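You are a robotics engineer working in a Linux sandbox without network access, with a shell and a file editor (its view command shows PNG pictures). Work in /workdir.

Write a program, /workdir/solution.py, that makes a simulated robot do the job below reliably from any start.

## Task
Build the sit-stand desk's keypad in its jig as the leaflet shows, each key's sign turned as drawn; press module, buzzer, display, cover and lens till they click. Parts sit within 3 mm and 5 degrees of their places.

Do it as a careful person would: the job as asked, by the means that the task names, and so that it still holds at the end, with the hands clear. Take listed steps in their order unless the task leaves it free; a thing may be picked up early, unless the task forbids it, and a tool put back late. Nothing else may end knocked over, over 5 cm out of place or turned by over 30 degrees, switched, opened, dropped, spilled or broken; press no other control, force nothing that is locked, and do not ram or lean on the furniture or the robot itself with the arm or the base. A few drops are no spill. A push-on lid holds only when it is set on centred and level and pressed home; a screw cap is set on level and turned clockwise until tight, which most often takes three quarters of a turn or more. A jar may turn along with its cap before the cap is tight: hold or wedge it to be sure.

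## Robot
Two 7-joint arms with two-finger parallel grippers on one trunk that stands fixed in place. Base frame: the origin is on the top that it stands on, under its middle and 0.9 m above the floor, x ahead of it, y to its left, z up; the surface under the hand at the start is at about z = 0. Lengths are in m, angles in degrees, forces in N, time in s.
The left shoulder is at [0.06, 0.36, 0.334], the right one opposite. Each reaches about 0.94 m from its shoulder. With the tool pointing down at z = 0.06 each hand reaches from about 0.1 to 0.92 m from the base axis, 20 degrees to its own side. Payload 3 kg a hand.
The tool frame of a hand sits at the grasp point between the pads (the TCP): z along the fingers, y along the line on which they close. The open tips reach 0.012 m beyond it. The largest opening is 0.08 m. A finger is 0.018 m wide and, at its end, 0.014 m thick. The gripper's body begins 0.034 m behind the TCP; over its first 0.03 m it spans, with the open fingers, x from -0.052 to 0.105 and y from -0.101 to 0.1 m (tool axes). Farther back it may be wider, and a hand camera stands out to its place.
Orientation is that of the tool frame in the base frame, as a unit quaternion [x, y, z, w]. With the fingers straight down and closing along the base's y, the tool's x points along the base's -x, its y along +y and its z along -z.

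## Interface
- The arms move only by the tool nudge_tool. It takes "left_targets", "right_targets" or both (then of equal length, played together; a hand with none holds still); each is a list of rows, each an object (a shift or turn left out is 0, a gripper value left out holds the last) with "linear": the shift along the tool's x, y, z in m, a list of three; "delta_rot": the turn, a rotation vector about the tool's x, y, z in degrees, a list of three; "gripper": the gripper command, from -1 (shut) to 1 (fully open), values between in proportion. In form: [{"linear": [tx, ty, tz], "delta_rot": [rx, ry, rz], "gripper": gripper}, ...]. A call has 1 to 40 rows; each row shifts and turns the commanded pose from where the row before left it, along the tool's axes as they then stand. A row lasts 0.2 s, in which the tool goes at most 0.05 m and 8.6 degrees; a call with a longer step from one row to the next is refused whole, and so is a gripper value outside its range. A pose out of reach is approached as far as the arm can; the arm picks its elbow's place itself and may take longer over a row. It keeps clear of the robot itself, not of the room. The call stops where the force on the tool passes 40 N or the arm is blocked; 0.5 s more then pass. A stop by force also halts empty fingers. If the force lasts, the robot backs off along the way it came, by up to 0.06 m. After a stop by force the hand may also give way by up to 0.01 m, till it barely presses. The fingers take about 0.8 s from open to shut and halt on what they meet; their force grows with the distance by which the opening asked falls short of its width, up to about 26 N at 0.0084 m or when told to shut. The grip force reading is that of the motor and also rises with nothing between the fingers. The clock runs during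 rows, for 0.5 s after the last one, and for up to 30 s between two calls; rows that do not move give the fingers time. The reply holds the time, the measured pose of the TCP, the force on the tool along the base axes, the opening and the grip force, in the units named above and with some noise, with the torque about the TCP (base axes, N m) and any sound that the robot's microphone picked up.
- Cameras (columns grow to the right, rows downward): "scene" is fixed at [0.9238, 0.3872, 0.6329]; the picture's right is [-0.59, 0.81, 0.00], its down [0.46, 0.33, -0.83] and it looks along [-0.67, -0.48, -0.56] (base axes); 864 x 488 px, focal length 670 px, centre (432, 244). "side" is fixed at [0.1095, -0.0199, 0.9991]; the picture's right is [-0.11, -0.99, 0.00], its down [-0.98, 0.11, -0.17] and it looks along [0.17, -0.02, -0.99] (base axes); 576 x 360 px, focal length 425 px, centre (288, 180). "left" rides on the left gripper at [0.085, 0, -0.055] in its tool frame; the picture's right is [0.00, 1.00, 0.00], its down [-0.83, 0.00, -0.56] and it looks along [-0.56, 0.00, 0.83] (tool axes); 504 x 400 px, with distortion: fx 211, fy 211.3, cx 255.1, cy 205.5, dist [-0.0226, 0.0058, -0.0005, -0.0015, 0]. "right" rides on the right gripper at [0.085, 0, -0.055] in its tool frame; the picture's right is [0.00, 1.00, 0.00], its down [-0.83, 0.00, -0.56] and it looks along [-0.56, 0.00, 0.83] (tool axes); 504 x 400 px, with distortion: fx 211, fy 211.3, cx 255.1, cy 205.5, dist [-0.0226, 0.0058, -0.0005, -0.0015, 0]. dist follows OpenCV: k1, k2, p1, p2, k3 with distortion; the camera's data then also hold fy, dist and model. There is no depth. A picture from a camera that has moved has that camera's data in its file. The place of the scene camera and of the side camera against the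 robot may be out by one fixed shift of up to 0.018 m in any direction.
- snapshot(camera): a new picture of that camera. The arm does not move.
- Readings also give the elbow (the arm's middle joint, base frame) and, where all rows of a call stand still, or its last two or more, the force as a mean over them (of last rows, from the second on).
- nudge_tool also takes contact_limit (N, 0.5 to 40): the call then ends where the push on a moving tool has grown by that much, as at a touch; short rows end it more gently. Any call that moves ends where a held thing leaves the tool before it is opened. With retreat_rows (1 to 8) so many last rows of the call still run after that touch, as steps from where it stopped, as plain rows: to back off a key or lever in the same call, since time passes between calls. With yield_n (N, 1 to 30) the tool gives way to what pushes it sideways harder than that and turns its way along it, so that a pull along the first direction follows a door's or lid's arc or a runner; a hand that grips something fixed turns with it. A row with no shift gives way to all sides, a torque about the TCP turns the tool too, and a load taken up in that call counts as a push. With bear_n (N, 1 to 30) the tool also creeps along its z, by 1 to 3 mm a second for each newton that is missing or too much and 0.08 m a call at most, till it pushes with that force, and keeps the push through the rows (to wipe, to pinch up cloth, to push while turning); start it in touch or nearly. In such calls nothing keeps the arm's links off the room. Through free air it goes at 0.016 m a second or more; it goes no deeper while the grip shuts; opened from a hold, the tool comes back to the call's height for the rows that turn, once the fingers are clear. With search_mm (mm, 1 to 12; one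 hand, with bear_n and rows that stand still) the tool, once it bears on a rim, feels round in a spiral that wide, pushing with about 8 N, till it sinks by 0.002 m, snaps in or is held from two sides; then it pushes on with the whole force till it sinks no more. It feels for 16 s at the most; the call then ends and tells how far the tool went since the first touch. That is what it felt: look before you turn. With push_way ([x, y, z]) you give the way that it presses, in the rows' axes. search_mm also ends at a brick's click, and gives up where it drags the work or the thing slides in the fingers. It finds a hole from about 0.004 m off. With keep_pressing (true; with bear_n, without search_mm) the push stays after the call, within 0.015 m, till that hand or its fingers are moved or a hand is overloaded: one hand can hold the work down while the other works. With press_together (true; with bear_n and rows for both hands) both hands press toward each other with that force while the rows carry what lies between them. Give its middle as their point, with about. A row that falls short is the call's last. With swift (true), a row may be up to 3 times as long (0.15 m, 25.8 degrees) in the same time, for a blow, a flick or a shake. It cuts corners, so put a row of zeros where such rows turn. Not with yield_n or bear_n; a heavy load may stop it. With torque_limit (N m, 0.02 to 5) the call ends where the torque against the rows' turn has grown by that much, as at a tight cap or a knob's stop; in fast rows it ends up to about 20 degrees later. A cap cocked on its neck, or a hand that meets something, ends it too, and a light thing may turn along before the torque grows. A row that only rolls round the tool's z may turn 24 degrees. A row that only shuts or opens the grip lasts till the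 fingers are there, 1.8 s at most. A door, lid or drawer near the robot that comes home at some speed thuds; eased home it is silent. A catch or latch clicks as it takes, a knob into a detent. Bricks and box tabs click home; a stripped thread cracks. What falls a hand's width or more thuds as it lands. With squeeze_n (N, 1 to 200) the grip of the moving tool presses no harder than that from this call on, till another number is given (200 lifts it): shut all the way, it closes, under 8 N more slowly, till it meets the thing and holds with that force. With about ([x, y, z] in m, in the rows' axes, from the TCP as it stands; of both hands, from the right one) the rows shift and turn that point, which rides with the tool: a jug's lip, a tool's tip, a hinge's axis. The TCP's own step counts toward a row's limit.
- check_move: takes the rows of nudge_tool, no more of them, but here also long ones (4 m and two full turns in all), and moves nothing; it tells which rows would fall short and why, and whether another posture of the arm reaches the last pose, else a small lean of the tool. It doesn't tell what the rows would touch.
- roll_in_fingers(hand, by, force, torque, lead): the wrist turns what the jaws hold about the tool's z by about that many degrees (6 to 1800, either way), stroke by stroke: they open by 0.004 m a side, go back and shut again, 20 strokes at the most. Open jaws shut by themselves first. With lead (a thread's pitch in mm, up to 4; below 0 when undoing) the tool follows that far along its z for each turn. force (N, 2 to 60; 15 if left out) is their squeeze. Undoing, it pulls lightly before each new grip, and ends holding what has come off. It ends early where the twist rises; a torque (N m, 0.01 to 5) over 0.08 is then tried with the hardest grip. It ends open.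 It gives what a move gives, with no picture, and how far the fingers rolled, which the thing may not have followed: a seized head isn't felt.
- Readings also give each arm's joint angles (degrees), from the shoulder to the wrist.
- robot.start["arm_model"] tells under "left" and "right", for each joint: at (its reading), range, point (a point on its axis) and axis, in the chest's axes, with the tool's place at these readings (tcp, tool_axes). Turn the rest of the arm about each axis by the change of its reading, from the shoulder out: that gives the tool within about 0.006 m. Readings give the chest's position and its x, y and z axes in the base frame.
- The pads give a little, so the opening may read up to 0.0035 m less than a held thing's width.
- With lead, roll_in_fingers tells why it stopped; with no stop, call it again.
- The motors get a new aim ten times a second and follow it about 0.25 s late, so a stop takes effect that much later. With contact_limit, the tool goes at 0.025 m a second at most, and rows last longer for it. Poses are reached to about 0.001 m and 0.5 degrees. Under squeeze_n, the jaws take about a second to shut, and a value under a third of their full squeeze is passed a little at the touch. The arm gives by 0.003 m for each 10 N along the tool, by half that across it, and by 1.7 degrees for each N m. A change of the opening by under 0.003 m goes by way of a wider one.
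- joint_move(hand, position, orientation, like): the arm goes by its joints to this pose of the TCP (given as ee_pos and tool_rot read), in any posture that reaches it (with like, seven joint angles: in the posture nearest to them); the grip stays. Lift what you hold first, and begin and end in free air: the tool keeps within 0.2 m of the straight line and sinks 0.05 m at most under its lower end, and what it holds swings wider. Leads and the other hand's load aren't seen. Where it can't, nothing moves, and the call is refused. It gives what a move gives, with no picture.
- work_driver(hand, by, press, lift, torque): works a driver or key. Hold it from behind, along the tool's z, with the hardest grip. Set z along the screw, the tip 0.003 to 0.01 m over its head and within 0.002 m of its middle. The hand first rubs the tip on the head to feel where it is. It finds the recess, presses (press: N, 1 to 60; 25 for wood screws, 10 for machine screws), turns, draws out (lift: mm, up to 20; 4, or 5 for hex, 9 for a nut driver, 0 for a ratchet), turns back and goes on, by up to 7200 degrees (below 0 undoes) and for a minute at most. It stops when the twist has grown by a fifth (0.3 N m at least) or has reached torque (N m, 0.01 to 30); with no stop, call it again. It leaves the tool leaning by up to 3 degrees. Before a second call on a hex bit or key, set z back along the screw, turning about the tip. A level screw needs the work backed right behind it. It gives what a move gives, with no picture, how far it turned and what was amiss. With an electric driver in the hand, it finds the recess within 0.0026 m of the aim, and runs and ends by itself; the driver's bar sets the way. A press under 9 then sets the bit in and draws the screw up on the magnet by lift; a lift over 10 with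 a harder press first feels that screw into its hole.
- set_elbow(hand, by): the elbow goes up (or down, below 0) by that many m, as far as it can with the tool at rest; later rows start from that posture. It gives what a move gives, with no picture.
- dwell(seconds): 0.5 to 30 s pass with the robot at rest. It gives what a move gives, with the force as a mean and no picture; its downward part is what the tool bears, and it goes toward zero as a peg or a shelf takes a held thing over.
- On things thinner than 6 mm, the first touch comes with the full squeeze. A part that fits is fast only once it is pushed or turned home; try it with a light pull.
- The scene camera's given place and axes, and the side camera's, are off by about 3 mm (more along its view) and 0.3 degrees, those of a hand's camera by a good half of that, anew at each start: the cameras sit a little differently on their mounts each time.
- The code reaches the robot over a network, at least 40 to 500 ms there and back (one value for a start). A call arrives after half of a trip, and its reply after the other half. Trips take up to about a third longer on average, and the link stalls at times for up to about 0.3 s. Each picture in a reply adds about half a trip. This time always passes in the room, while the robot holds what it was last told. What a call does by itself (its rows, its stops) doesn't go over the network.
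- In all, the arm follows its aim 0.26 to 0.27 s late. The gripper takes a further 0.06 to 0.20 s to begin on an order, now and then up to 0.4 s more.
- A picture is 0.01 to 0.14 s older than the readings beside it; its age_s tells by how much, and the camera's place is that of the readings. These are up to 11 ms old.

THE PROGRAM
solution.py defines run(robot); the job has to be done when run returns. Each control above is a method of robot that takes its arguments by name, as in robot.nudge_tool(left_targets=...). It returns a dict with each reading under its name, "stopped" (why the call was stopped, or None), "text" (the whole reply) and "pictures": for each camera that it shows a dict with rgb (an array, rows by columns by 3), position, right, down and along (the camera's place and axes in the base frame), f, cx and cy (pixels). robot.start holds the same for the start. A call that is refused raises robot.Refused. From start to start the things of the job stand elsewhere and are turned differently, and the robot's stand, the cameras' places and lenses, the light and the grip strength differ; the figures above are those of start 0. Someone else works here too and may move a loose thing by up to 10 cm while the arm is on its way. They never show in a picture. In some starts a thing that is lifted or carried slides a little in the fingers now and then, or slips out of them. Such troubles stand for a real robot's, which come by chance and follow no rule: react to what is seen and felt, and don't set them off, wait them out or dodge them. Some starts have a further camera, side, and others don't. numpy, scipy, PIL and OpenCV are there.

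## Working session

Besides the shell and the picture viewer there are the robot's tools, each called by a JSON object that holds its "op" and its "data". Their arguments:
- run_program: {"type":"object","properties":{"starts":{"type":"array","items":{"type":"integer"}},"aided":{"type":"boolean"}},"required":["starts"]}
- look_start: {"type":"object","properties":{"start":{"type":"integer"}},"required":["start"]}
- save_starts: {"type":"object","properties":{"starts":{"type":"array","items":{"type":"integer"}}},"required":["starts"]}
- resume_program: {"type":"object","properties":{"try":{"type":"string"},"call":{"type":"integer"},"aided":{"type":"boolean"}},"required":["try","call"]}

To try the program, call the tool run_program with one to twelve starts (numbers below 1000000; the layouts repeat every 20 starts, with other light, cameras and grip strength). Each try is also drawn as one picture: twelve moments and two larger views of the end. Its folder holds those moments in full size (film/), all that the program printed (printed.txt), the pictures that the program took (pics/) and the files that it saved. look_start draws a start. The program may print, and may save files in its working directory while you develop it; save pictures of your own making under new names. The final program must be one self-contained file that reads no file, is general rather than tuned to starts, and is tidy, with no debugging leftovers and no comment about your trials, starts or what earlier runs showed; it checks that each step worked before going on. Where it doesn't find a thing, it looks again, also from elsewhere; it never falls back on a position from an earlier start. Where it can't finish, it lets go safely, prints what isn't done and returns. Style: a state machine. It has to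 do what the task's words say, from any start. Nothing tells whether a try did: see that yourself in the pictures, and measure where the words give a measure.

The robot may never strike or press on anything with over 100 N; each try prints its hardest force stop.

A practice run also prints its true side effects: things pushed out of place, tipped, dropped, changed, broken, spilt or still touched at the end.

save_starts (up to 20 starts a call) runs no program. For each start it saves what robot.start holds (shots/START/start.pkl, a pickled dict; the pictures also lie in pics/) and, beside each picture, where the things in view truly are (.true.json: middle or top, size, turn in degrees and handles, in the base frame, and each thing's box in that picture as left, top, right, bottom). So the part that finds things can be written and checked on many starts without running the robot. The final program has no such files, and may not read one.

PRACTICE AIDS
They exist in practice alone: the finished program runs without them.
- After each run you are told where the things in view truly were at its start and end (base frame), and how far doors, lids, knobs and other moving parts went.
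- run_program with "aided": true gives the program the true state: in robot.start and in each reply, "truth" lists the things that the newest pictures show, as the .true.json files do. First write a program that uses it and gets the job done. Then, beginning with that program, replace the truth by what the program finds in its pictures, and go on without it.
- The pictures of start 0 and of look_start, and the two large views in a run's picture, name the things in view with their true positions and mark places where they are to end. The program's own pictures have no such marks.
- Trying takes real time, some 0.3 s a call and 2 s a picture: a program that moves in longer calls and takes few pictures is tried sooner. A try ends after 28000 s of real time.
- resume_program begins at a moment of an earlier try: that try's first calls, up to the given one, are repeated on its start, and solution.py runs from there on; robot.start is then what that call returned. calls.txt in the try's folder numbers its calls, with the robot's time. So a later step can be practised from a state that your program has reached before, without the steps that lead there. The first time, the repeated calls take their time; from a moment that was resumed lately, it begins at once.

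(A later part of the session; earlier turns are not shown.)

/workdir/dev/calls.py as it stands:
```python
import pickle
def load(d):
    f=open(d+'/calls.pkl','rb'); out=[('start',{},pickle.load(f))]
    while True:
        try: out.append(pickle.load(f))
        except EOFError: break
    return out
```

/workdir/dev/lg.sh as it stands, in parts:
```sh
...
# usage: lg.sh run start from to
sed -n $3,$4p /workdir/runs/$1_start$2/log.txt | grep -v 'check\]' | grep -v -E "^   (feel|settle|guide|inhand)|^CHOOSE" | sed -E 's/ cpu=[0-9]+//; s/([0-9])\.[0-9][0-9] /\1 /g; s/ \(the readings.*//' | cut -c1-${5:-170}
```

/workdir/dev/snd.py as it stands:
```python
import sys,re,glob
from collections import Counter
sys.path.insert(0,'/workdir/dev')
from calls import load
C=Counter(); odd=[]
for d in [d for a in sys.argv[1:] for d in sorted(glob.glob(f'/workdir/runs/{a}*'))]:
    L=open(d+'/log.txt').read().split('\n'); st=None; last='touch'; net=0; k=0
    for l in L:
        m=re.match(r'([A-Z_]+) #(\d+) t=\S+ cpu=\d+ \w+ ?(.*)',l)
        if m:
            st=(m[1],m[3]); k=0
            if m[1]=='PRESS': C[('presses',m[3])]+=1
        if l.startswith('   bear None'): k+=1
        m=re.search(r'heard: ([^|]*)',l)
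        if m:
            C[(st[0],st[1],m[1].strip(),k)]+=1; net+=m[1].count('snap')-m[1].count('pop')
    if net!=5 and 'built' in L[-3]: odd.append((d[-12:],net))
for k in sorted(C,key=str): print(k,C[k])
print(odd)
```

{"op": "run_program", "data": {"starts": [200,201,202,203,204,205,206,207,208,209,210,211], "aided": true}}

```text
start 200: the program ran to its end; ended at 835 s after 761 calls; force stops 0; side effects: none; picture: runs/044_start200/film.png
truly, at the start (base frame, m): circuit board middle [0.43, 0.085, 0.019], turned -90.0 degrees; key dome middle [0.428, -0.05, 0.013], turned -112.0 degrees; key dome middle [0.367, 0.257, 0.013], turned 53.0 degrees; key dome middle [0.262, 0.181, 0.013], turned 91.0 degrees; key dome middle [0.305, 0.059, 0.013], turned -161.0 degrees; key frame middle [0.214, 0.258, 0.013], turned -16.0 degrees; arrow keycap middle [0.327, -0.077, 0.016], turned -171.0 degrees; arrow keycap middle [0.2, -0.346, 0.016], turned -29.0 degrees; sit keycap middle [0.341, -0.143, 0.016], turned 82.0 degrees; stand keycap middle [0.358, -0.005, 0.016], turned 141.0 degrees; radio module middle [0.336, 0.106, 0.013], turned -151.0 degrees; buzzer middle [0.368, 0.151, 0.013], turned -95.0 degrees; height display middle [0.284, 0.107, 0.013], turned -11.0 degrees; keypad cover middle [0.453, -0.18, 0.015], turned 87.0 degrees; display lens middle [0.34, -0.312, 0.019], turned -90.0 degrees; keypad leaflet middle [0.626, -0.059, 0.133], turned -94.0 degrees
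truly, at the end (base frame, m): circuit board middle [0.25, -0.05, 0.017], turned -90.0 degrees; key dome middle [0.25, -0.062, 0.021], turned -112.0 degrees; key dome middle [0.25, -0.13, 0.021], turned -38.0 degrees; key dome middle [0.25, -0.096, 0.021], turned 90.0 degrees; key dome middle [0.25, -0.028, 0.021], turned 124.0 degrees; key frame middle [0.25, -0.079, 0.021], turned -90.0 degrees; arrow keycap middle [0.25, -0.028, 0.03], turned -91.0 degrees; arrow keycap middle [0.25, -0.062, 0.03], turned 90.0 degrees; sit keycap middle [0.249, -0.096, 0.03], turned -90.0 degrees; stand keycap middle [0.249, -0.13, 0.03], turned -90.0 degrees; radio module middle [0.236, 0.039, 0.021], turned -90.0 degrees; buzzer middle [0.236, 0.007, 0.021], turned -96.0 degrees; height display middle [0.26, 0.018, 0.021], turned 90.0 degrees; keypad cover middle [0.25, -0.05, 0.023], turned -91.0 degrees; display lens middle [0.261, 0.018, 0.031], turned -91.0 degrees; blue microfibre cloth middle [0.609, -0.55, 0.009]
truly, parts that move: spray bottle trigger turns from 0 (shut) to 20 (open) degrees: -0 at the start, -0 to -0 on the way, -0 at the end
The keypad is built.

start 201: the program ran to its end; ended at 914 s after 734 calls; force stops 0; side effects: none; picture: runs/044_start201/film.png
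truly, at the start (base frame, m): circuit board middle [0.43, 0.185, 0.019], turned -90.0 degrees; key dome middle [0.239, 0.281, 0.013], turned 90.0 degrees; key dome middle [0.389, 0.057, 0.013], turned -119.0 degrees; key dome middle [0.374, 0.006, 0.013], turned -109.0 degrees; key dome middle [0.337, 0.246, 0.013], turned 18.0 degrees; key frame middle [0.245, 0.359, 0.013], turned -174.0 degrees; arrow keycap middle [0.353, -0.052, 0.016], turned -42.0 degrees; arrow keycap middle [0.265, -0.31, 0.008], turned -172.0 degrees; sit keycap middle [0.428, 0.052, 0.016], turned -103.0 degrees; stand keycap middle [0.371, -0.112, 0.016], turned 26.0 degrees; radio module middle [0.339, 0.107, 0.013], turned 54.0 degrees; buzzer middle [0.325, 0.045, 0.013], turned 61.0 degrees; height display middle [0.29, -0.084, 0.013], turned -5.0 degrees; keypad cover middle [0.43, -0.085, 0.015], turned -90.0 degrees; display lens middle [0.34, -0.212, 0.019], turned -90.0 degrees; spray bottle trigger middle [0.73, 0.375, 0.225], turned to -0.0 degrees (shut 0.0, open 20.0)
truly, at the end (base frame, m): circuit board middle [0.251, 0.05, 0.017], turned -90.0 degrees; key dome middle [0.25, -0.03, 0.021], turned 75.0 degrees; key dome middle [0.251, 0.038, 0.021], turned -164.0 degrees; key dome middle [0.252, 0.072, 0.021], turned -168.0 degrees; key dome middle [0.251, 0.004, 0.021], turned 17.0 degrees; key frame middle [0.251, 0.021, 0.021], turned 90.0 degrees; arrow keycap middle [0.251, 0.072, 0.03], turned -90.0 degrees; arrow keycap middle [0.251, 0.038, 0.03], turned 90.0 degrees; sit keycap middle [0.25, 0.004, 0.03], turned -90.0 degrees; stand keycap middle [0.251, -0.03, 0.03], turned -90.0 degrees; radio module middle [0.236, 0.139, 0.021], turned 90.0 degrees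; buzzer middle [0.236, 0.107, 0.021], turned 60.0 degrees; height display middle [0.261, 0.118, 0.021], turned 90.0 degrees; keypad cover middle [0.25, 0.05, 0.023], turned -90.0 degrees; display lens middle [0.26, 0.118, 0.031], turned -90.0 degrees; sponge middle [0.43, 0.51, 0.016]
truly, parts that move: spray bottle trigger turns from 0 (shut) to 20 (open) degrees: -0 at the start, -0 to -0 on the way, -0 at the end
key dome: it has slid in the fingers
key frame: it has slid in the fingers
The keypad is built.

start 202: the program ran to its end; ended at 1259 s after 1155 calls; force stops 0; side effects: none; picture: runs/044_start202/film.png
truly, at the start (base frame, m): circuit board middle [0.38, 0.235, 0.019], turned -90.0 degrees; key dome middle [0.333, 0.448, 0.005], turned 134.0 degrees; key dome middle [0.45, 0.312, 0.005], turned -81.0 degrees; key dome middle [0.149, 0.058, 0.013], turned -95.0 degrees; key dome middle [0.224, 0.349, 0.013], turned -51.0 degrees; key frame middle [0.312, 0.146, 0.013], turned -88.0 degrees; arrow keycap middle [0.433, 0.092, 0.014], turned -77.0 degrees; arrow keycap middle [0.203, -0.136, 0.016], turned -179.0 degrees; sit keycap middle [0.244, -0.158, 0.016], turned 94.0 degrees; stand keycap middle [0.302, -0.054, 0.016], turned -180.0 degrees; radio module middle [0.271, 0.401, 0.013], turned 32.0 degrees; buzzer middle [0.292, 0.285, 0.013], turned 61.0 degrees; height display middle [0.313, 0.337, 0.013], turned 129.0 degrees; keypad cover middle [0.376, -0.137, 0.015], turned -82.0 degrees; display lens middle [0.29, -0.162, 0.019], turned -90.0 degrees; spray bottle trigger middle [0.662, 0.408, 0.225], turned to -0.0 degrees (shut 0.0, open 20.0)
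truly, at the end (base frame, m): circuit board middle [0.201, 0.1, 0.017], turned -90.0 degrees; key dome middle [0.202, 0.088, 0.021], turned 13.0 degrees; key dome middle [0.201, 0.02, 0.021], turned 26.0 degrees; key dome middle [0.201, 0.121, 0.021], turned 174.0 degrees; key dome middle [0.201, 0.054, 0.021], turned -96.0 degrees; key frame middle [0.201, 0.071, 0.021], turned -90.0 degrees; arrow keycap middle [0.201, 0.088, 0.03], turned 90.0 degrees; arrow keycap middle [0.201, 0.122, 0.03], turned -90.0 degrees; sit keycap middle [0.201, 0.054, 0.03], turned -90.0 degrees; stand keycap middle [0.201, 0.02, 0.03], turned -90.0 degrees; radio module middle [0.186, 0.189, 0.021], turned 90.0 degrees; buzzer middle [0.187, 0.157, 0.021], turned 60.0 degrees; height display middle [0.211, 0.168, 0.021], turned -90.0 degrees; keypad cover middle [0.2, 0.1, 0.023], turned -90.0 degrees; display lens middle [0.211, 0.168, 0.031], turned -90.0 degrees; blue microfibre cloth middle [0.559, -0.4, 0.009]
truly, parts that move: spray bottle trigger turns from 0 (shut) to 20 (open) degrees: -0 at the start, -0 to -0 on the way, -0 at the end
sit key: stopped in row 10 (right hand): the arm was blocked (arm near the robot's body); 
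The keypad is built.

start 203: the program ran to its end; ended at 1143 s after 812 calls; force stops 0; side effects: none; picture: runs/044_start203/film.png
truly, at the start (base frame, m): circuit board middle [0.43, 0.185, 0.019], turned -90.0 degrees; key dome middle [0.316, 0.346, 0.013], turned 17.0 degrees; key dome middle [0.198, 0.29, 0.013], turned 20.0 degrees; key dome middle [0.358, 0.322, 0.013], turned -6.0 degrees; key dome middle [0.216, 0.203, 0.013], turned -14.0 degrees; key frame middle [0.331, 0.059, 0.013], turned -84.0 degrees; arrow keycap middle [0.359, -0.063, 0.016], turned 19.0 degrees; arrow keycap middle [0.243, -0.186, 0.016], turned -34.0 degrees; sit keycap middle [0.357, -0.156, 0.016], turned 152.0 degrees; stand keycap middle [0.38, -0.301, 0.008], turned 65.0 degrees; radio module middle [0.39, 0.328, 0.013], turned 58.0 degrees; buzzer middle [0.271, 0.321, 0.013], turned -56.0 degrees; height display middle [0.281, 0.191, 0.013], turned 37.0 degrees; keypad cover middle [0.43, -0.085, 0.015], turned -90.0 degrees; display lens middle [0.34, -0.212, 0.019], turned -90.0 degrees; spray bottle trigger middle [0.699, 0.338, 0.225], turned to -0.0 degrees (shut 0.0, open 20.0)
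truly, at the end (base frame, m): circuit board middle [0.249, 0.051, 0.017], turned -90.0 degrees; key dome middle [0.249, 0.005, 0.021], turned 62.0 degrees; key dome middle [0.25, -0.029, 0.021], turned -27.0 degrees; key dome middle [0.249, 0.038, 0.021], turned -96.0 degrees; key dome middle [0.249, 0.072, 0.021], turned -89.0 degrees; key frame middle [0.25, 0.021, 0.021], turned -90.0 degrees; arrow keycap middle [0.25, 0.072, 0.03], turned -90.0 degrees; arrow keycap middle [0.25, 0.039, 0.03], turned 90.0 degrees; sit keycap middle [0.249, 0.005, 0.03], turned -90.0 degrees; stand keycap middle [0.249, -0.03, 0.03], turned -90.0 degrees; radio module middle [0.235, 0.14, 0.021], turned 90.0 degrees; buzzer middle [0.235, 0.108, 0.021], turned -56.0 degrees; height display middle [0.259, 0.119, 0.021], turned 91.0 degrees; keypad cover middle [0.25, 0.05, 0.023], turned -90.0 degrees; display lens middle [0.26, 0.118, 0.031], turned -91.0 degrees; sponge middle [0.43, 0.51, 0.016]
truly, parts that move: spray bottle trigger turns from 0 (shut) to 20 (open) degrees: -0 at the start, -0 to -0 on the way, -0 at the end
The keypad is built.

start 204: the program ran to its end; ended at 884 s after 800 calls; force stops 0; side effects: none; picture: runs/044_start204/film.png
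truly, at the start (base frame, m): circuit board middle [0.43, 0.185, 0.019], turned -90.0 degrees; key dome middle [0.485, 0.055, 0.005], turned 66.0 degrees; key dome middle [0.328, 0.373, 0.008], turned 175.0 degrees; key dome middle [0.311, 0.316, 0.013], turned 12.0 degrees; key dome middle [0.199, 0.191, 0.013], turned 62.0 degrees; key frame middle [0.339, 0.051, 0.013], turned 113.0 degrees; arrow keycap middle [0.277, -0.365, 0.008], turned -51.0 degrees; arrow keycap middle [0.358, -0.072, 0.016], turned -56.0 degrees; sit keycap middle [0.332, -0.144, 0.016], turned -178.0 degrees; stand keycap middle [0.27, -0.274, 0.013], turned -121.0 degrees; radio module middle [0.309, 0.175, 0.013], turned -16.0 degrees; buzzer middle [0.494, 0.127, 0.005], turned -168.0 degrees; height display middle [0.372, 0.369, 0.011], turned -94.0 degrees; keypad cover middle [0.443, -0.096, 0.015], turned 89.0 degrees; display lens middle [0.34, -0.212, 0.019], turned -90.0 degrees; spray bottle trigger middle [0.742, 0.386, 0.225], turned to -0.0 degrees (shut 0.0, open 20.0)
truly, at the end (base frame, m): circuit board middle [0.251, 0.049, 0.017], turned -90.0 degrees; key dome middle [0.251, 0.072, 0.021], turned -24.0 degrees; key dome middle [0.251, 0.003, 0.021], turned 12.0 degrees; key dome middle [0.251, 0.038, 0.021], turned -29.0 degrees; key frame middle [0.25, 0.02, 0.021], turned 90.0 degrees; arrow keycap middle [0.25, 0.038, 0.03], turned 90.0 degrees; arrow keycap middle [0.251, 0.072, 0.03], turned -90.0 degrees; sit keycap middle [0.25, 0.004, 0.03], turned -90.0 degrees; stand keycap middle [0.25, -0.03, 0.03], turned -90.0 degrees; radio module middle [0.237, 0.138, 0.021], turned -90.0 degrees; height display middle [0.261, 0.117, 0.021], turned 90.0 degrees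; keypad cover middle [0.25, 0.05, 0.023], turned -90.0 degrees; display lens middle [0.261, 0.118, 0.031], turned -90.0 degrees; sponge middle [0.43, 0.51, 0.016]; blue microfibre cloth middle [0.609, -0.45, 0.009]
truly, parts that move: spray bottle trigger turns from 0 (shut) to 20 (open) degrees: -0 at the start, -0 to -0 on the way, -0 at the end
The keypad is built.

start 205: the program ran to its end; ended at 1203 s after 930 calls; force stops 0; side effects: none; picture: runs/044_start205/film.png
truly, at the start (base frame, m): circuit board middle [0.43, 0.185, 0.019], turned -90.0 degrees; key dome middle [0.204, 0.194, 0.013], turned 24.0 degrees; key dome middle [0.389, 0.358, 0.013], turned 143.0 degrees; key dome middle [0.334, 0.373, 0.008], turned 176.0 degrees; key dome middle [0.487, 0.233, 0.005], turned -4.0 degrees; key frame middle [0.342, 0.106, 0.013], turned -72.0 degrees; arrow keycap middle [0.344, -0.034, 0.016], turned -127.0 degrees; arrow keycap middle [0.276, -0.185, 0.016], turned 10.0 degrees; sit keycap middle [0.222, -0.268, 0.014], turned 72.0 degrees; stand keycap middle [0.305, -0.308, 0.008], turned -161.0 degrees; radio module middle [0.488, 0.201, 0.005], turned 59.0 degrees; buzzer middle [0.34, 0.24, 0.013], turned 48.0 degrees; height display middle [0.4, 0.315, 0.013], turned -175.0 degrees; keypad cover middle [0.44, -0.148, 0.015], turned -100.0 degrees; display lens middle [0.34, -0.212, 0.019], turned -90.0 degrees; spray bottle trigger middle [0.703, 0.368, 0.225], turned to -0.0 degrees (shut 0.0, open 20.0)
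truly, at the end (base frame, m): circuit board middle [0.25, 0.05, 0.017], turned -90.0 degrees; key dome middle [0.25, 0.004, 0.021], turned 55.0 degrees; key dome middle [0.25, 0.072, 0.021], turned 158.0 degrees; key dome middle [0.25, -0.03, 0.021], turned -92.0 degrees; key dome middle [0.25, 0.038, 0.021], turned -96.0 degrees; key frame middle [0.249, 0.021, 0.021], turned -90.0 degrees; arrow keycap middle [0.249, 0.072, 0.03], turned -90.0 degrees; arrow keycap middle [0.249, 0.038, 0.03], turned 90.0 degrees; sit keycap middle [0.249, 0.004, 0.03], turned -90.0 degrees; stand keycap middle [0.249, -0.03, 0.03], turned -90.0 degrees; radio module middle [0.235, 0.139, 0.021], turned -90.0 degrees; height display middle [0.26, 0.118, 0.021], turned 90.0 degrees; keypad cover middle [0.25, 0.05, 0.023], turned -90.0 degrees; display lens middle [0.26, 0.118, 0.031], turned -90.0 degrees; sponge middle [0.43, 0.51, 0.016]
truly, parts that move: spray bottle trigger turns from 0 (shut) to 20 (open) degrees: -0 at the start, -0 to -0 on the way, -0 at the end
The keypad is built.

start 206: the program ran to its end; ended at 732 s after 692 calls; force stops 0; side effects: none; picture: runs/044_start206/film.png
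truly, at the start (base frame, m): circuit board middle [0.43, 0.085, 0.019], turned -90.0 degrees; key dome middle [0.205, 0.174, 0.013], turned 43.0 degrees; key dome middle [0.342, 0.33, 0.005], turned 96.0 degrees; key dome middle [0.383, 0.205, 0.013], turned 71.0 degrees; key dome middle [0.304, 0.227, 0.013], turned 160.0 degrees; key frame middle [0.355, 0.036, 0.013], turned -85.0 degrees; arrow keycap middle [0.432, -0.338, 0.016], turned 27.0 degrees; arrow keycap middle [0.295, -0.285, 0.016], turned 97.0 degrees; sit keycap middle [0.331, -0.201, 0.016], turned -117.0 degrees; stand keycap middle [0.348, -0.439, 0.008], turned 126.0 degrees; radio module middle [0.375, -0.141, 0.013], turned 121.0 degrees; buzzer middle [0.484, 0.109, 0.005], turned 85.0 degrees; height display middle [0.201, 0.246, 0.013], turned -120.0 degrees; keypad cover middle [0.43, -0.185, 0.015], turned -90.0 degrees; display lens middle [0.34, -0.312, 0.019], turned -90.0 degrees; spray bottle trigger middle [0.671, 0.258, 0.225], turned to -0.0 degrees (shut 0.0, open 20.0)
truly, at the end (base frame, m): circuit board middle [0.249, -0.049, 0.017], turned -90.0 degrees; key dome middle [0.249, -0.027, 0.021], turned -33.0 degrees; key dome middle [0.249, -0.129, 0.021], turned 97.0 degrees; key dome middle [0.25, -0.096, 0.021], turned 71.0 degrees; key dome middle [0.25, -0.062, 0.021], turned 160.0 degrees; key frame middle [0.25, -0.078, 0.021], turned -90.0 degrees; arrow keycap middle [0.25, -0.027, 0.03], turned -91.0 degrees; arrow keycap middle [0.25, -0.061, 0.03], turned 89.0 degrees; sit keycap middle [0.249, -0.095, 0.03], turned -90.0 degrees; stand keycap middle [0.25, -0.129, 0.03], turned -90.0 degrees; radio module middle [0.235, 0.04, 0.021], turned 90.0 degrees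; buzzer middle [0.235, 0.008, 0.021], turned -6.0 degrees; height display middle [0.259, 0.019, 0.021], turned -90.0 degrees; keypad cover middle [0.25, -0.05, 0.023], turned -91.0 degrees; display lens middle [0.261, 0.018, 0.031], turned -91.0 degrees; sponge middle [0.43, 0.41, 0.016]
truly, parts that move: spray bottle trigger turns from 0 (shut) to 20 (open) degrees: -0 at the start, -0 to -0 on the way, -0 at the end
The keypad is built.

start 207: the program ran to its end; ended at 965 s after 840 calls; force stops 0; side effects: none; picture: runs/044_start207/film.png
truly, at the start (base frame, m): circuit board middle [0.43, 0.185, 0.019], turned -90.0 degrees; key dome middle [0.3, 0.326, 0.013], turned -1.0 degrees; key dome middle [0.23, 0.3, 0.013], turned 38.0 degrees; key dome middle [0.335, -0.039, 0.013], turned -34.0 degrees; key dome middle [0.186, 0.233, 0.008], turned 90.0 degrees; key frame middle [0.354, 0.171, 0.013], turned -90.0 degrees; arrow keycap middle [0.252, -0.313, 0.008], turned 136.0 degrees; arrow keycap middle [0.216, -0.266, 0.015], turned 161.0 degrees; sit keycap middle [0.26, -0.195, 0.016], turned 103.0 degrees; stand keycap middle [0.365, -0.123, 0.016], turned -40.0 degrees; radio module middle [0.267, 0.351, 0.013], turned 152.0 degrees; buzzer middle [0.355, 0.293, 0.013], turned 45.0 degrees; height display middle [0.339, 0.378, 0.009], turned 19.0 degrees; keypad cover middle [0.43, -0.085, 0.015], turned -90.0 degrees; display lens middle [0.34, -0.212, 0.019], turned -90.0 degrees; spray bottle trigger middle [0.707, 0.34, 0.225], turned to -0.0 degrees (shut 0.0, open 20.0)
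truly, at the end (base frame, m): circuit board middle [0.251, 0.05, 0.017], turned -90.0 degrees; key dome middle [0.25, 0.038, 0.021], turned 32.0 degrees; key dome middle [0.251, 0.004, 0.021], turned 8.0 degrees; key dome middle [0.25, 0.072, 0.021], turned 11.0 degrees; key dome middle [0.25, -0.03, 0.021], turned 169.0 degrees; key frame middle [0.251, 0.022, 0.021], turned -91.0 degrees; arrow keycap middle [0.251, 0.073, 0.03], turned -91.0 degrees; arrow keycap middle [0.251, 0.039, 0.03], turned 89.0 degrees; sit keycap middle [0.25, 0.005, 0.03], turned -91.0 degrees; stand keycap middle [0.25, -0.029, 0.03], turned -91.0 degrees; radio module middle [0.236, 0.139, 0.021], turned 90.0 degrees; height display middle [0.261, 0.118, 0.021], turned -90.0 degrees; keypad cover middle [0.25, 0.05, 0.023], turned -91.0 degrees; display lens middle [0.262, 0.118, 0.031], turned -91.0 degrees; sponge middle [0.43, 0.51, 0.016]
truly, parts that move: spray bottle trigger turns from 0 (shut) to 20 (open) degrees: -0 at the start, -0 to -0 on the way, -0 at the end
buzzer: the fingers did not close on it
The keypad is built.

start 208: the program ran to its end; ended at 870 s after 749 calls; force stops 0; side effects: none; picture: runs/044_start208/film.png
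truly, at the start (base frame, m): circuit board middle [0.43, 0.085, 0.019], turned -90.0 degrees; key dome middle [0.457, 0.213, 0.013], turned -174.0 degrees; key dome middle [0.199, -0.063, 0.013], turned 103.0 degrees; key dome middle [0.305, -0.185, 0.013], turned -26.0 degrees; key dome middle [0.348, 0.23, 0.013], turned -56.0 degrees; key frame middle [0.34, -0.015, 0.013], turned -90.0 degrees; arrow keycap middle [0.394, -0.318, 0.016], turned -75.0 degrees; arrow keycap middle [0.229, -0.191, 0.016], turned -102.0 degrees; sit keycap middle [0.314, -0.143, 0.016], turned 27.0 degrees; stand keycap middle [0.214, -0.234, 0.016], turned -90.0 degrees; radio module middle [0.362, -0.151, 0.013], turned 16.0 degrees; buzzer middle [0.196, 0.177, 0.013], turned 38.0 degrees; height display middle [0.298, 0.275, 0.01], turned 55.0 degrees; keypad cover middle [0.422, -0.147, 0.015], turned 93.0 degrees; display lens middle [0.34, -0.312, 0.019], turned -90.0 degrees; keypad leaflet middle [0.617, -0.023, 0.133], turned -89.0 degrees
truly, at the end (base frame, m): circuit board middle [0.249, -0.051, 0.017], turned -90.0 degrees; key dome middle [0.249, -0.131, 0.021], turned 96.0 degrees; key dome middle [0.249, -0.029, 0.021], turned 12.0 degrees; key dome middle [0.25, -0.063, 0.021], turned -26.0 degrees; key dome middle [0.249, -0.097, 0.021], turned -57.0 degrees; key frame middle [0.249, -0.08, 0.021], turned -90.0 degrees; arrow keycap middle [0.249, -0.063, 0.03], turned 90.0 degrees; arrow keycap middle [0.249, -0.029, 0.03], turned -90.0 degrees; sit keycap middle [0.249, -0.097, 0.03], turned -90.0 degrees; stand keycap middle [0.25, -0.131, 0.03], turned -90.0 degrees; radio module middle [0.235, 0.038, 0.021], turned 90.0 degrees; height display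 middle [0.26, 0.017, 0.021], turned 90.0 degrees; keypad cover middle [0.25, -0.05, 0.023], turned -90.0 degrees; display lens middle [0.26, 0.018, 0.031], turned -90.0 degrees; sponge middle [0.43, 0.41, 0.016]
arrow key: it has slid in the fingers
The keypad is built.

start 209: the program ran to its end; ended at 1021 s after 991 calls; force stops 0; side effects: none; picture: runs/044_start209/film.png
truly, at the start (base frame, m): circuit board middle [0.43, 0.185, 0.019], turned -90.0 degrees; key dome middle [0.255, 0.424, 0.005], turned 177.0 degrees; key dome middle [0.236, 0.326, 0.013], turned 95.0 degrees; key dome middle [0.263, 0.245, 0.013], turned -157.0 degrees; key dome middle [0.316, 0.213, 0.013], turned 83.0 degrees; key frame middle [0.34, 0.085, 0.013], turned -90.0 degrees; arrow keycap middle [0.26, -0.368, 0.008], turned 107.0 degrees; arrow keycap middle [0.234, -0.236, 0.016], turned 12.0 degrees; sit keycap middle [0.315, -0.026, 0.016], turned 101.0 degrees; stand keycap middle [0.28, -0.211, 0.016], turned 26.0 degrees; radio module middle [0.391, 0.322, 0.013], turned -148.0 degrees; buzzer middle [0.502, 0.267, 0.005], turned 118.0 degrees; height display middle [0.339, 0.353, 0.013], turned -133.0 degrees; keypad cover middle [0.43, -0.085, 0.015], turned -90.0 degrees; display lens middle [0.34, -0.212, 0.019], turned -90.0 degrees; spray bottle trigger middle [0.693, 0.392, 0.225], turned to -0.0 degrees (shut 0.0, open 20.0)
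truly, at the end (base frame, m): circuit board middle [0.25, 0.05, 0.017], turned -91.0 degrees; key dome middle [0.25, -0.029, 0.021], turned 26.0 degrees; key dome middle [0.25, 0.004, 0.021], turned 65.0 degrees; key dome middle [0.25, 0.038, 0.021], turned -157.0 degrees; key dome middle [0.25, 0.073, 0.021], turned 7.0 degrees; key frame middle [0.25, 0.021, 0.021], turned -91.0 degrees; arrow keycap middle [0.25, 0.039, 0.03], turned 89.0 degrees; arrow keycap middle [0.25, 0.073, 0.03], turned -91.0 degrees; sit keycap middle [0.25, 0.005, 0.03], turned -91.0 degrees; stand keycap middle [0.249, -0.029, 0.03], turned -91.0 degrees; radio module middle [0.237, 0.139, 0.021], turned -90.0 degrees; buzzer middle [0.236, 0.107, 0.021], turned -102.0 degrees; height display middle [0.261, 0.118, 0.021], turned -91.0 degrees; keypad cover middle [0.25, 0.05, 0.023], turned -90.0 degrees; display lens middle [0.26, 0.118, 0.031], turned -90.0 degrees; sponge middle [0.43, 0.51, 0.016]
truly, parts that move: spray bottle trigger turns from 0 (shut) to 20 (open) degrees: -0 at the start, -0 to -0 on the way, -0 at the end
circuit board: the fingers did not get all the way down
circuit board: the fingers did not get all the way down
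circuit board: the fingers did not get all the way down
circuit board: the fingers did not get all the way down
circuit board: the fingers did not get all the way down
circuit board: the fingers did not get all the way down
circuit board: the fingers did not get all the way down
circuit board: the fingers did not get all the way down
circuit board: the fingers did not get all the way down
The keypad is built.

start 210: the program ran to its end; ended at 1497 s after 984 calls; force stops 0; side effects: none; picture: runs/044_start210/film.png
truly, at the start (base frame, m): circuit board middle [0.38, 0.235, 0.019], turned -90.0 degrees; key dome middle [0.434, 0.077, 0.005], turned 58.0 degrees; key dome middle [0.358, 0.379, 0.013], turned -107.0 degrees; key dome middle [0.27, 0.033, 0.013], turned -2.0 degrees; key dome middle [0.326, 0.267, 0.013], turned -58.0 degrees; key frame middle [0.29, 0.135, 0.013], turned -90.0 degrees; arrow keycap middle [0.225, -0.174, 0.016], turned 89.0 degrees; arrow keycap middle [0.273, -0.265, 0.008], turned 151.0 degrees; sit keycap middle [0.212, -0.22, 0.013], turned 99.0 degrees; stand keycap middle [0.264, -0.085, 0.016], turned -16.0 degrees; radio module middle [0.182, 0.342, 0.013], turned 139.0 degrees; buzzer middle [0.157, 0.397, 0.013], turned 131.0 degrees; height display middle [0.167, 0.246, 0.013], turned 105.0 degrees; keypad cover middle [0.388, -0.169, 0.015], turned -75.0 degrees; display lens middle [0.29, -0.162, 0.019], turned -90.0 degrees; spray bottle trigger middle [0.617, 0.383, 0.225], turned to -0.0 degrees (shut 0.0, open 20.0)
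truly, at the end (base frame, m): circuit board middle [0.2, 0.1, 0.017], turned -90.0 degrees; key dome middle [0.2, 0.02, 0.021], turned -33.0 degrees; key dome middle [0.2, 0.054, 0.021], turned 147.0 degrees; key dome middle [0.2, 0.122, 0.021], turned 31.0 degrees; key dome middle [0.2, 0.088, 0.021], turned -58.0 degrees; key frame middle [0.2, 0.072, 0.021], turned -90.0 degrees; arrow keycap middle [0.201, 0.123, 0.03], turned -90.0 degrees; arrow keycap middle [0.2, 0.089, 0.03], turned 90.0 degrees; sit keycap middle [0.2, 0.055, 0.03], turned -90.0 degrees; stand keycap middle [0.2, 0.021, 0.03], turned -90.0 degrees; radio module middle [0.186, 0.189, 0.021], turned -91.0 degrees; buzzer middle [0.186, 0.157, 0.021], turned 40.0 degrees; height display middle [0.211, 0.168, 0.021], turned 89.0 degrees; keypad cover middle [0.2, 0.1, 0.023], turned -90.0 degrees; display lens middle [0.21, 0.168, 0.031], turned -90.0 degrees; blue microfibre cloth middle [0.559, -0.4, 0.009]
truly, parts that move: spray bottle trigger turns from 0 (shut) to 20 (open) degrees: -0 at the start, -0 to -0 on the way, -0 at the end
The keypad is built.

start 211: the program ran to its end; ended at 948 s after 765 calls; force stops 0; side effects: none; picture: runs/044_start211/film.png
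truly, at the start (base frame, m): circuit board middle [0.43, 0.085, 0.019], turned -90.0 degrees; key dome middle [0.222, 0.204, 0.013], turned 178.0 degrees; key dome middle [0.343, -0.106, 0.013], turned -127.0 degrees; key dome middle [0.406, -0.051, 0.013], turned 105.0 degrees; key dome middle [0.359, 0.122, 0.013], turned -64.0 degrees; key frame middle [0.34, -0.015, 0.013], turned -90.0 degrees; arrow keycap middle [0.293, -0.321, 0.016], turned 91.0 degrees; arrow keycap middle [0.188, -0.312, 0.014], turned -19.0 degrees; sit keycap middle [0.414, -0.32, 0.016], turned -157.0 degrees; stand keycap middle [0.301, -0.226, 0.016], turned -166.0 degrees; radio module middle [0.229, 0.239, 0.013], turned 162.0 degrees; buzzer middle [0.306, 0.146, 0.013], turned -77.0 degrees; height display middle [0.22, 0.329, 0.005], turned -18.0 degrees; keypad cover middle [0.43, -0.185, 0.015], turned -90.0 degrees; display lens middle [0.34, -0.312, 0.019], turned -90.0 degrees; spray bottle trigger middle [0.684, 0.307, 0.225], turned to -0.0 degrees (shut 0.0, open 20.0)
truly, at the end (base frame, m): circuit board middle [0.249, -0.049, 0.017], turned -90.0 degrees; key dome middle [0.249, -0.129, 0.021], turned 177.0 degrees; key dome middle [0.249, -0.061, 0.021], turned -127.0 degrees; key dome middle [0.25, -0.027, 0.021], turned 46.0 degrees; key dome middle [0.249, -0.096, 0.021], turned -64.0 degrees; key frame middle [0.249, -0.079, 0.021], turned -90.0 degrees; arrow keycap middle [0.249, -0.028, 0.03], turned -91.0 degrees; arrow keycap middle [0.249, -0.062, 0.03], turned 90.0 degrees; sit keycap middle [0.249, -0.096, 0.03], turned -90.0 degrees; stand keycap middle [0.249, -0.13, 0.03], turned -90.0 degrees; radio module middle [0.234, 0.04, 0.021], turned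 90.0 degrees; buzzer middle [0.234, 0.008, 0.021], turned -77.0 degrees; height display middle [0.259, 0.019, 0.021], turned 91.0 degrees; keypad cover middle [0.25, -0.049, 0.023], turned -90.0 degrees; display lens middle [0.26, 0.018, 0.031], turned -91.0 degrees; sponge middle [0.43, 0.41, 0.016]
truly, parts that move: spray bottle trigger turns from 0 (shut) to 20 (open) degrees: -0 at the start, -0 to -0 on the way, -0 at the end
The keypad is built.
```

```bash
cd /workdir; python3 dev/summ.py 044 | cut -c1-700; python3 dev/snd.py 044 | tail -12
```

```text
== 044_start200 real s 1146 cpu s 103 calls 761
  survey 129, board/r 63, module/r 32, buzzer/r 29, display/r 30, dome/r 31, dome/r 36 w1, dome/r 32, dome/l 39, frame/r 58, arrow/r 39 w1, arrow/r 73 w1 [L268 INSPE2 LAY_D1], sit/r 49 w1, stand/r 40 w1, cover/r 97 [L358 INSPE4 LAY_D1], lens/r 52 w1 [L413 PRESS1], survey 0 [L446  L448:The keypad is built.]
== 044_start201 real s 1156 cpu s 92 calls 733
  survey 157, board/r 73, module/r 37, buzzer/r 37, display/r 40, dome/r 75 [L119 INSPE2 CARRY2 LAY_D1 L135:it has slid in the fingers], dome/r 46 w1, dome/r 45 w1, dome/r 42, frame/r 60 c10 [L236 CARRY2 unw; L277:it has slid in the fingers], arrow/r 57 w1 [L288  unw], arrow/l 64 w1, sit/l 46 w1, stand/l 43, cover/l 47, lens/l 38, survey 0 [L451  L453:The keypad is built.]
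== 044_start202 real s 1497 cpu s 159 calls 1155
  survey 133, board/r 64, module/r 33, buzzer/r 30, display/r 139 c8 [L98 INSPE2 CARRY2 RECOV1 SEARC2 L113:stopped in row 10 (right hand): the held thing l], dome/r 36, dome/l 49, dome/r 84 c12 [L198 INSPE2 LAY_D1], dome/l 171 [L248 INSPE4 LAY_D3 SEARC3], frame/l 38, arrow/r 88 c24 [L362 INSPE2 LAY_D1], arrow/r 69 w1 [L424 INSPE2 LAY_D1], sit/l 114 w1 c36 [L464 RECOV1 INSPE2 PRESS1 L467:stopped in row 10 (right hand): the arm was bloc; unw; unw], stand/l 94 w1 [L549 INSPE2 CARRY2 RECOV1 SEARC1 unw; L566:stopped in row 12 (left hand): the held thing le], cover/r 58, lens/r 52 w1 c8 [L629 PRESS1], survey 0 [L668  L670:The keypad is built.]
== 044_start203 real s 1278 cpu s 114 calls 812
  survey 170, board/r 74, module/r 152 [L42 INSPE2 SEARC2], buzzer/r 40, display/r 81 [L99 INSPE2 LAY_D1], dome/r 42, dome/l 54, dome/r 54, dome/r 88 [L208 INSPE2 LAY_D1], frame/r 49, arrow/r 46, arrow/l 63, sit/l 50 w1, stand/r 73 w1, cover/r 55, lens/r 42, survey 0 [L435  L437:The keypad is built.]
== 044_start204 real s 1171 cpu s 118 calls 800
  survey 126, board/r 64, module/r 34, buzzer/l 136 c7 [L72 INSPE4 LAY_D2 SEARC2], display/l 38, dome/l 37, dome/r 50, dome/r 30, dome/l 90 [L240 INSPE2 LAY_D1 SEARC1], frame/l 37, arrow/l 37 w1, arrow/l 37, sit/l 32, stand/l 36 w1, cover/l 51, lens/r 39, survey 0 [L472  L474:The keypad is built.]
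== 044_start205 real s 1445 cpu s 228 calls 930
  survey 143, board/r 218 [L21 INSPE5 CARRY3 RECOV3 SEARC3 LAY_D1 L38:stopped in row 8 (right hand): the held thing le; L57:stopped in row 4 (right hand): the held thing le; L81:stopped in row 5 (right hand): the held thing le], module/r 144 [L108 INSPE2 LAY_D1], buzzer/r 34, display/l 105 [L176 INSPE2 CARRY2 RECOV1 SEARC1 L191:stopped in row 14 (left hand): the held thing le; unw], dome/l 39, dome/l 44 w1, dome/r 51 w1, dome/l 100 w1 [L299 INSPE2 LAY_D1 SEARC1], frame/l 42, arrow/l 40 w1, arrow/l 42, sit/l 73 [L427 INSPE2 LAY_D1], stand/l 43 w1, cover/l 43, lens/l 35, survey 0 [L553  L555:The keypad is built.]
== 044_start206 real s 1041 cpu s 91 calls 692
  survey 129, board/r 62, module/r 29, buzzer/l 41, display/r 47, dome/r 31, dome/r 31, dome/r 32, dome/r 33, frame/r 42 w1, arrow/r 33, arrow/l 56 w1 c8, sit/l 35 w1, stand/r 53 w1, cover/r 37, lens/r 35, survey 0 [L410  L412:The keypad is built.]
== 044_start207 real s 1195 cpu s 116 calls 840
  survey 140, board/r 66, module/r 32, buzzer/r 130 [L68 INSPE2 RECOV1 SEARC2 L84:the fingers did not close on it], display/l 46, dome/l 34, dome/r 45, dome/r 40, dome/r 76 [L210 INSPE2 LAY_D1 SEARC1], frame/r 46 w1, arrow/l 72 w1, arrow/l 67 [L314 INSPE2 LAY_D1], sit/l 49 w1, stand/l 41 w1, cover/l 40, lens/l 34, survey 0 [L463  L465:The keypad is built.]
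== 044_start208 real s 1162 cpu s 99 calls 749
  survey 140, board/r 67, module/r 54 [L43 INSPE2 SEARC1], buzzer/r 34, display/r 41, dome/r 46 w1, dome/r 34, dome/r 35, dome/l 49, frame/l 47 w1, arrow/l 34, arrow/r 82 w1 [L284 INSPE2 CARRY2 LAY_D1 L300:it has slid in the fingers], sit/r 45 w1, stand/l 55 w1, cover/l 46, lens/l 55 [L416  unw], survey 0 [L442  L444:The keypad is built.]
== 044_start209 real s 1296 cpu s 118 calls 991
  survey 125, board/l 195 [L21 INSPE11 RECOV9 L32:the fingers did not get all the way down; L44:the fingers did not get all the way down; L56:the fingers did not get all the way down; L68:the fingers did not get all the way down; L80:the fingers did not get all the way down], module/r 40, buzzer/r 142 [L178 INSPE3 LAY_D2 SEARC2 unw], display/r 36 w1, dome/r 31, dome/r 29, dome/r 36 w1, dome/l 77 [L346 INSPE2 LAY_D1], frame/l 40 [L388 INSPE2], arrow/l 41 w1, arrow/l 45 w2 c7, sit/l 39 w1, stand/l 54 [L511  unw], cover/l 43 w1, lens/l 43 [L575 PRESS1], survey 0 [L605  L607:The keypad is built.]
== 044_start210 real s 1543 cpu s 163 calls 984
  survey 183, board/r 76, module/r 168 w1 c14 [L42 INSPE6 LAY_D1], buzzer/r 178 c7 [L111 INSPE2 LAY_D1 SEARC1], display/r 128 w2 [L168 INSPE2 LAY_D1 PRESS1], dome/r 43, dome/r 50 c10, dome/l 69 w1, dome/l 46, frame/l 61 w1, arrow/r 123 c28 [L366 INSPE2 LAY_D1], arrow/l 66 w1, sit/l 89 [L459 INSPE2 LAY_D1], stand/l 60 w1, cover/r 72, lens/r 75 w1 c8 [L561 PRESS1], survey 0 [L601  L603:The keypad is built.]
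== 044_start211 real s 1251 cpu s 107 calls 765
  survey 149, board/r 68, module/r 36, buzzer/r 34, display/r 84 w1 [L90 INSPE2 LAY_D1], dome/r 46 w1, dome/r 34, dome/r 36, dome/r 39, frame/r 44, arrow/l 56, arrow/r 100 w1 [L285 INSPE2 LAY_D1 SEARC1], sit/r 63 w1 [L329 INSPE3], stand/l 53, cover/l 61 w12, lens/l 36, survey 0 [L447  L449:The keypad is built.]
('INSERT', 'cover', 'snap', 0) 11
('INSERT', 'cover', 'snap', 2) 1
('INSERT', 'display', 'snap', 0) 11
('INSERT', 'lens', 'pop', 0) 1
('INSERT', 'lens', 'snap', 0) 9
('INSERT', 'radio module', 'snap', 0) 12
('PRESS', 'display', 'snap', 0) 1
('PRESS', 'lens', 'snap', 0) 4
('presses', 'display') 1
('presses', 'lens') 4
('presses', 'sit key') 1
[]
```

```bash
cd /workdir; a=$(grep -n "^NEXT_STEP" runs/044_start209/log.txt | sed -n 1p | cut -d: -f1); b=$(grep -n "^NEXT_STEP" runs/044_start209/log.txt | sed -n 2p | cut -d: -f1); sed -n 1,${b}p runs/044_start209/log.txt | grep -v 'check\]' | sed -E 's/ cpu=[0-9]+//' | grep -v -E "^(CHOOSE|RECOVER|PRINT)" | cut -c1-150 | head -110
```

```text
CLEAR_VIEW #0 t=0 right 
FIND_LEAFLET #2 t=9.2 left 
SURVEY #10 t=16.8 right 
   jig 250.22 50.06 15.85 0.03 -0.06 90.11 [-0.0385, 0.5825, -0.4926, 0.12, 0.1548, -0.1564, 0.0898]
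   jig 250.18 50.17 15.77 -0.02 -0.10 90.01 [0.2826, -0.0957, 0.363, 0.1495, 0.0162, -0.1318, 0.1299]
   found key frame 340.46 84.98 9.09 0.00 -0.00 90.03 0.91
   found circuit board 430.15 185.14 16.95 0.00 0.00 -89.80 0.88
   found cover 430.23 -84.83 9.05 0.23 0.52 -89.88 0.78
   found lens 340.45 -211.86 17.02 0.00 0.00 90.00 0.82
   found display 339.35 353.01 9.05 0.00 0.00 46.67 0.81
   found sit key 315.16 -25.88 9.02 0.00 -0.00 101.47 0.79
   found key dome 254.67 423.97 0.83 -0.00 0.00 -0.00 0.78
   found key dome 263.22 245.04 9.19 0.00 0.00 -0.00 0.77
   found stand key 280.29 -210.92 9.35 0.00 -0.00 25.84 0.75
   found key dome 316.40 213.10 9.17 0.00 -0.00 0.00 0.75
   found key dome 236.24 326.08 9.16 -0.00 0.00 -0.00 0.73
   found radio module 391.26 322.14 9.19 -0.00 0.00 32.27 0.78
   found arrow key 260.00 -368.22 0.94 0.00 -0.00 106.87 0.77
   found arrow key 234.30 -235.65 8.96 0.00 0.00 11.45 0.74
   found buzzer 502.37 267.57 9.98 1.60 179.99 178.98 0.72
NEXT_STEP #126 t=124.9 right 
   plan right circuit board direct cost 0.8 open 64 grasp 430.15 185.14 27.95 0.00 0.00 90.20
INSPECT #128 t=124.9 right circuit board
   measure circuit board 430.13 185.05 16.89 0.01 0.00 -90.01 0.90 moved 0.1 2
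   plan right circuit board direct cost -0.9 open 64 grasp 430.13 185.05 27.89 0.01 0.00 89.99
PICK #137 t=163.3 right circuit board
   feel True  {'limit': 4, 'step': 0.004} 430.20 185.70 37.00 -0.00 0.16 90.08 [0.4, 0.6, 0.2]
   settle [0.2, -0.2, 0.1] 0.4
   feel False  {'limit': 4} 430.20 184.80 31.30 0.00 -0.16 90.16 [0.3, -0.4, 0.7]
   plan right circuit board direct cost 0.4 open 78 grasp 437.13 185.05 27.88 0.01 0.00 89.99
INSPECT #145 t=171.4 right circuit board
   measure circuit board 430.09 184.96 16.98 0.02 0.00 -90.04 0.82 moved 0.1 2
   plan right circuit board direct cost 0.4 open 78 grasp 437.09 184.95 27.98 0.02 0.00 89.96
PICK #154 t=177.1 right circuit board
   feel True  {'limit': 4, 'step': 0.004} 435.90 184.30 34.80 0.24 0.24 90.00 [0.1, 0.1, -0.4]
   settle [0.5, 0.3, -0.6] 0.3
   feel False  {'limit': 4} 438.00 184.60 31.00 -0.24 0.24 90.00 [0.4, 0.4, -0.4]
   plan right circuit board direct cost 0.4 open 78 grasp 423.09 184.96 27.98 0.02 0.00 89.96
INSPECT #162 t=185.1 right circuit board
   measure circuit board 429.90 184.96 16.93 0.02 0.01 -90.01 0.89 moved 0.2 2
   plan right circuit board direct cost 0.5 open 78 grasp 422.90 184.96 27.93 0.02 0.01 89.99
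PICK #170 t=189.5 right circuit board
   feel True  {'limit': 4, 'step': 0.004} 423.00 184.40 35.20 0.08 -0.41 89.84 [-0.1, -0.9, -0.3]
   settle [-1.0, 0.2, 0.3] 0.2
   feel False  {'limit': 4} 422.30 185.50 31.00 0.08 0.08 89.84 [0.2, 0.2, -0.4]
   plan left circuit board direct cost 0.9 open 64 grasp 429.90 184.96 27.93 0.02 0.01 -90.01
INSPECT #180 t=204.4 left circuit board
   measure circuit board 430.32 184.97 16.84 -0.00 0.00 -89.85 0.85 moved 0.4 2
   plan left circuit board direct cost -1.4 open 64 grasp 430.32 184.97 27.84 -0.00 0.00 -89.85
PICK #189 t=212.3 left circuit board
   feel True  {'limit': 4, 'step': 0.004} 430.60 184.90 34.20 -0.24 -0.08 -90.16 [0.0, -0.6, -0.3]
   settle [0.1, 0.9, -0.7] 0.4
   feel False  {'limit': 4} 430.80 185.60 31.20 0.24 0.08 -89.60 [-0.8, 0.1, 0.5]
   plan left circuit board direct cost 0.0 open 78 grasp 423.32 184.95 27.84 -0.00 0.00 -89.85
INSPECT #197 t=220.3 left circuit board
   measure circuit board 430.28 185.02 16.86 0.00 0.00 -89.88 0.87 moved 0.1 2
   plan left circuit board direct cost -0.0 open 78 grasp 423.28 185.01 27.86 0.00 0.00 -89.88
PICK #206 t=225.8 left circuit board
   feel True  {'limit': 4, 'step': 0.004} 423.50 184.70 35.40 -0.16 -0.16 -90.08 [-0.3, 0.6, -0.3]
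   settle [0.1, 0.1, 0.2] 0.1
   feel False  {'limit': 4} 423.40 185.20 31.10 0.16 0.00 -89.84 [0.2, 0.3, 1.3]
   plan left circuit board direct cost -0.0 open 78 grasp 437.28 185.04 27.86 0.00 0.00 -89.88
INSPECT #214 t=234.1 left circuit board
   measure circuit board 430.25 184.95 16.97 0.00 0.00 -89.90 0.87 moved 0.1 2
   plan left circuit board direct cost -0.0 open 78 grasp 437.25 184.96 27.97 0.00 0.00 -89.90
PICK #222 t=238.2 left circuit board
   feel True  {'limit': 4, 'step': 0.004} 435.00 184.10 35.90 0.16 0.00 -90.00 [-0.4, -0.1, -0.1]
   settle [-0.5, -0.4, 0.9] 0.3
   feel False  {'limit': 4} 439.40 185.10 31.00 -0.24 0.08 -90.00 [0.2, 0.4, 1.1]
   plan left circuit board direct cost 0.8 open 79 grasp 419.25 184.93 27.97 0.00 0.00 -89.90
INSPECT #230 t=246.4 left circuit board
   measure circuit board 430.40 185.03 16.91 0.01 -0.00 -89.92 0.86 moved 0.2 2
   plan left circuit board direct cost 1.1 open 64 grasp 430.42 170.03 27.91 0.01 -0.00 -89.92
INSPECT #238 t=250.7 left circuit board
   measure circuit board 430.26 185.04 16.90 0.00 0.00 -89.86 0.87 moved 0.1 2
   plan left circuit board direct cost -0.4 open 64 grasp 430.30 170.04 27.90 0.00 0.00 -89.86
PICK #247 t=256.9 left circuit board
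   feel True  {'limit': 4, 'step': 0.004} 429.00 169.30 34.60 0.32 -0.16 -89.60 [-1.0, -0.4, 1.0]
   settle [1.0, -0.7, -0.0] 0.3
   feel False  {'limit': 4} 430.30 169.80 31.00 0.08 0.24 -90.08 [-0.7, -0.2, 1.0]
   plan left circuit board direct cost 1.0 open 78 grasp 423.30 170.02 27.90 0.00 0.00 -89.86
INSPECT #255 t=264.9 left circuit board
   measure circuit board 430.20 184.88 16.83 0.01 -0.00 -89.90 0.88 moved 0.2 2
   plan left circuit board direct cost 1.0 open 78 grasp 423.23 169.87 27.83 0.01 -0.00 -89.90
PICK #264 t=270.4 left circuit board
   feel True  {'limit': 4, 'step': 0.004} 423.60 170.90 35.90 0.00 -0.32 -89.51 [0.2, -0.2, 0.1]
   settle [0.3, 0.1, -0.1] 0.3
   feel False  {'limit': 4} 423.40 169.50 30.90 -0.16 0.32 -90.00 [0.0, 0.1, 0.8]
   plan left circuit board direct cost 1.0 open 78 grasp 437.23 169.89 27.83 0.01 -0.00 -89.90
INSPECT #272 t=278.5 left circuit board
   measure circuit board 430.20 184.90 16.83 0.00 -0.00 -89.89 0.85 moved 0.0 2
   plan left circuit board direct cost 1.0 open 78 grasp 437.23 169.91 27.83 0.00 -0.00 -89.89
PICK #280 t=282.6 left circuit board
   feel True  {'limit': 4, 'step': 0.004} 438.20 169.80 35.60 0.16 -0.32 -90.00 [0.3, 1.1, 0.5]
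   settle [-0.2, -0.1, -0.2] 0.3
   feel False  {'limit': 4} 437.50 170.10 30.90 -0.00 0.32 -90.00 [0.0, -0.8, 1.7]
   plan left circuit board direct cost 1.1 open 64 grasp 430.17 199.90 27.83 0.00 -0.00 -89.89
INSPECT #288 t=290.7 left circuit board
   measure circuit board 430.14 185.18 16.77 0.00 -0.00 -89.85 0.87 moved 0.3 2
   plan left circuit board direct cost -0.4 open 64 grasp 430.10 200.18 27.77 0.00 -0.00 -89.85
PICK #297 t=296.5 left circuit board
   feel True  {'limit': 4, 'step': 0.004} 428.80 200.70 35.80 -0.16 -0.32 -89.60 [-0.4, -0.2, -1.0]
   settle [-0.3, 0.1, 0.4] 0.2
   feel True  {'limit': 4} 429.50 199.80 27.50 0.08 -0.24 -89.92 [0.5, 0.4, -0.5]
   closed 49.2
   feel True  {'limit': 8, 'step': 0.004} 430.70 199.60 38.90 0.16 0.00 -89.92 [-0.3, -0.2, -0.3]
CARRY #305 t=307.2 left circuit board
   inhand [-0.2, 0.1, -0.5] [0.0, 0.0, 0.0] 0.89 242
   inhand [-0.3, 0.1, -0.5] [0.0, 0.0, 0.0] 0.89 242
INSERT #308 t=309.5 left circuit board
```

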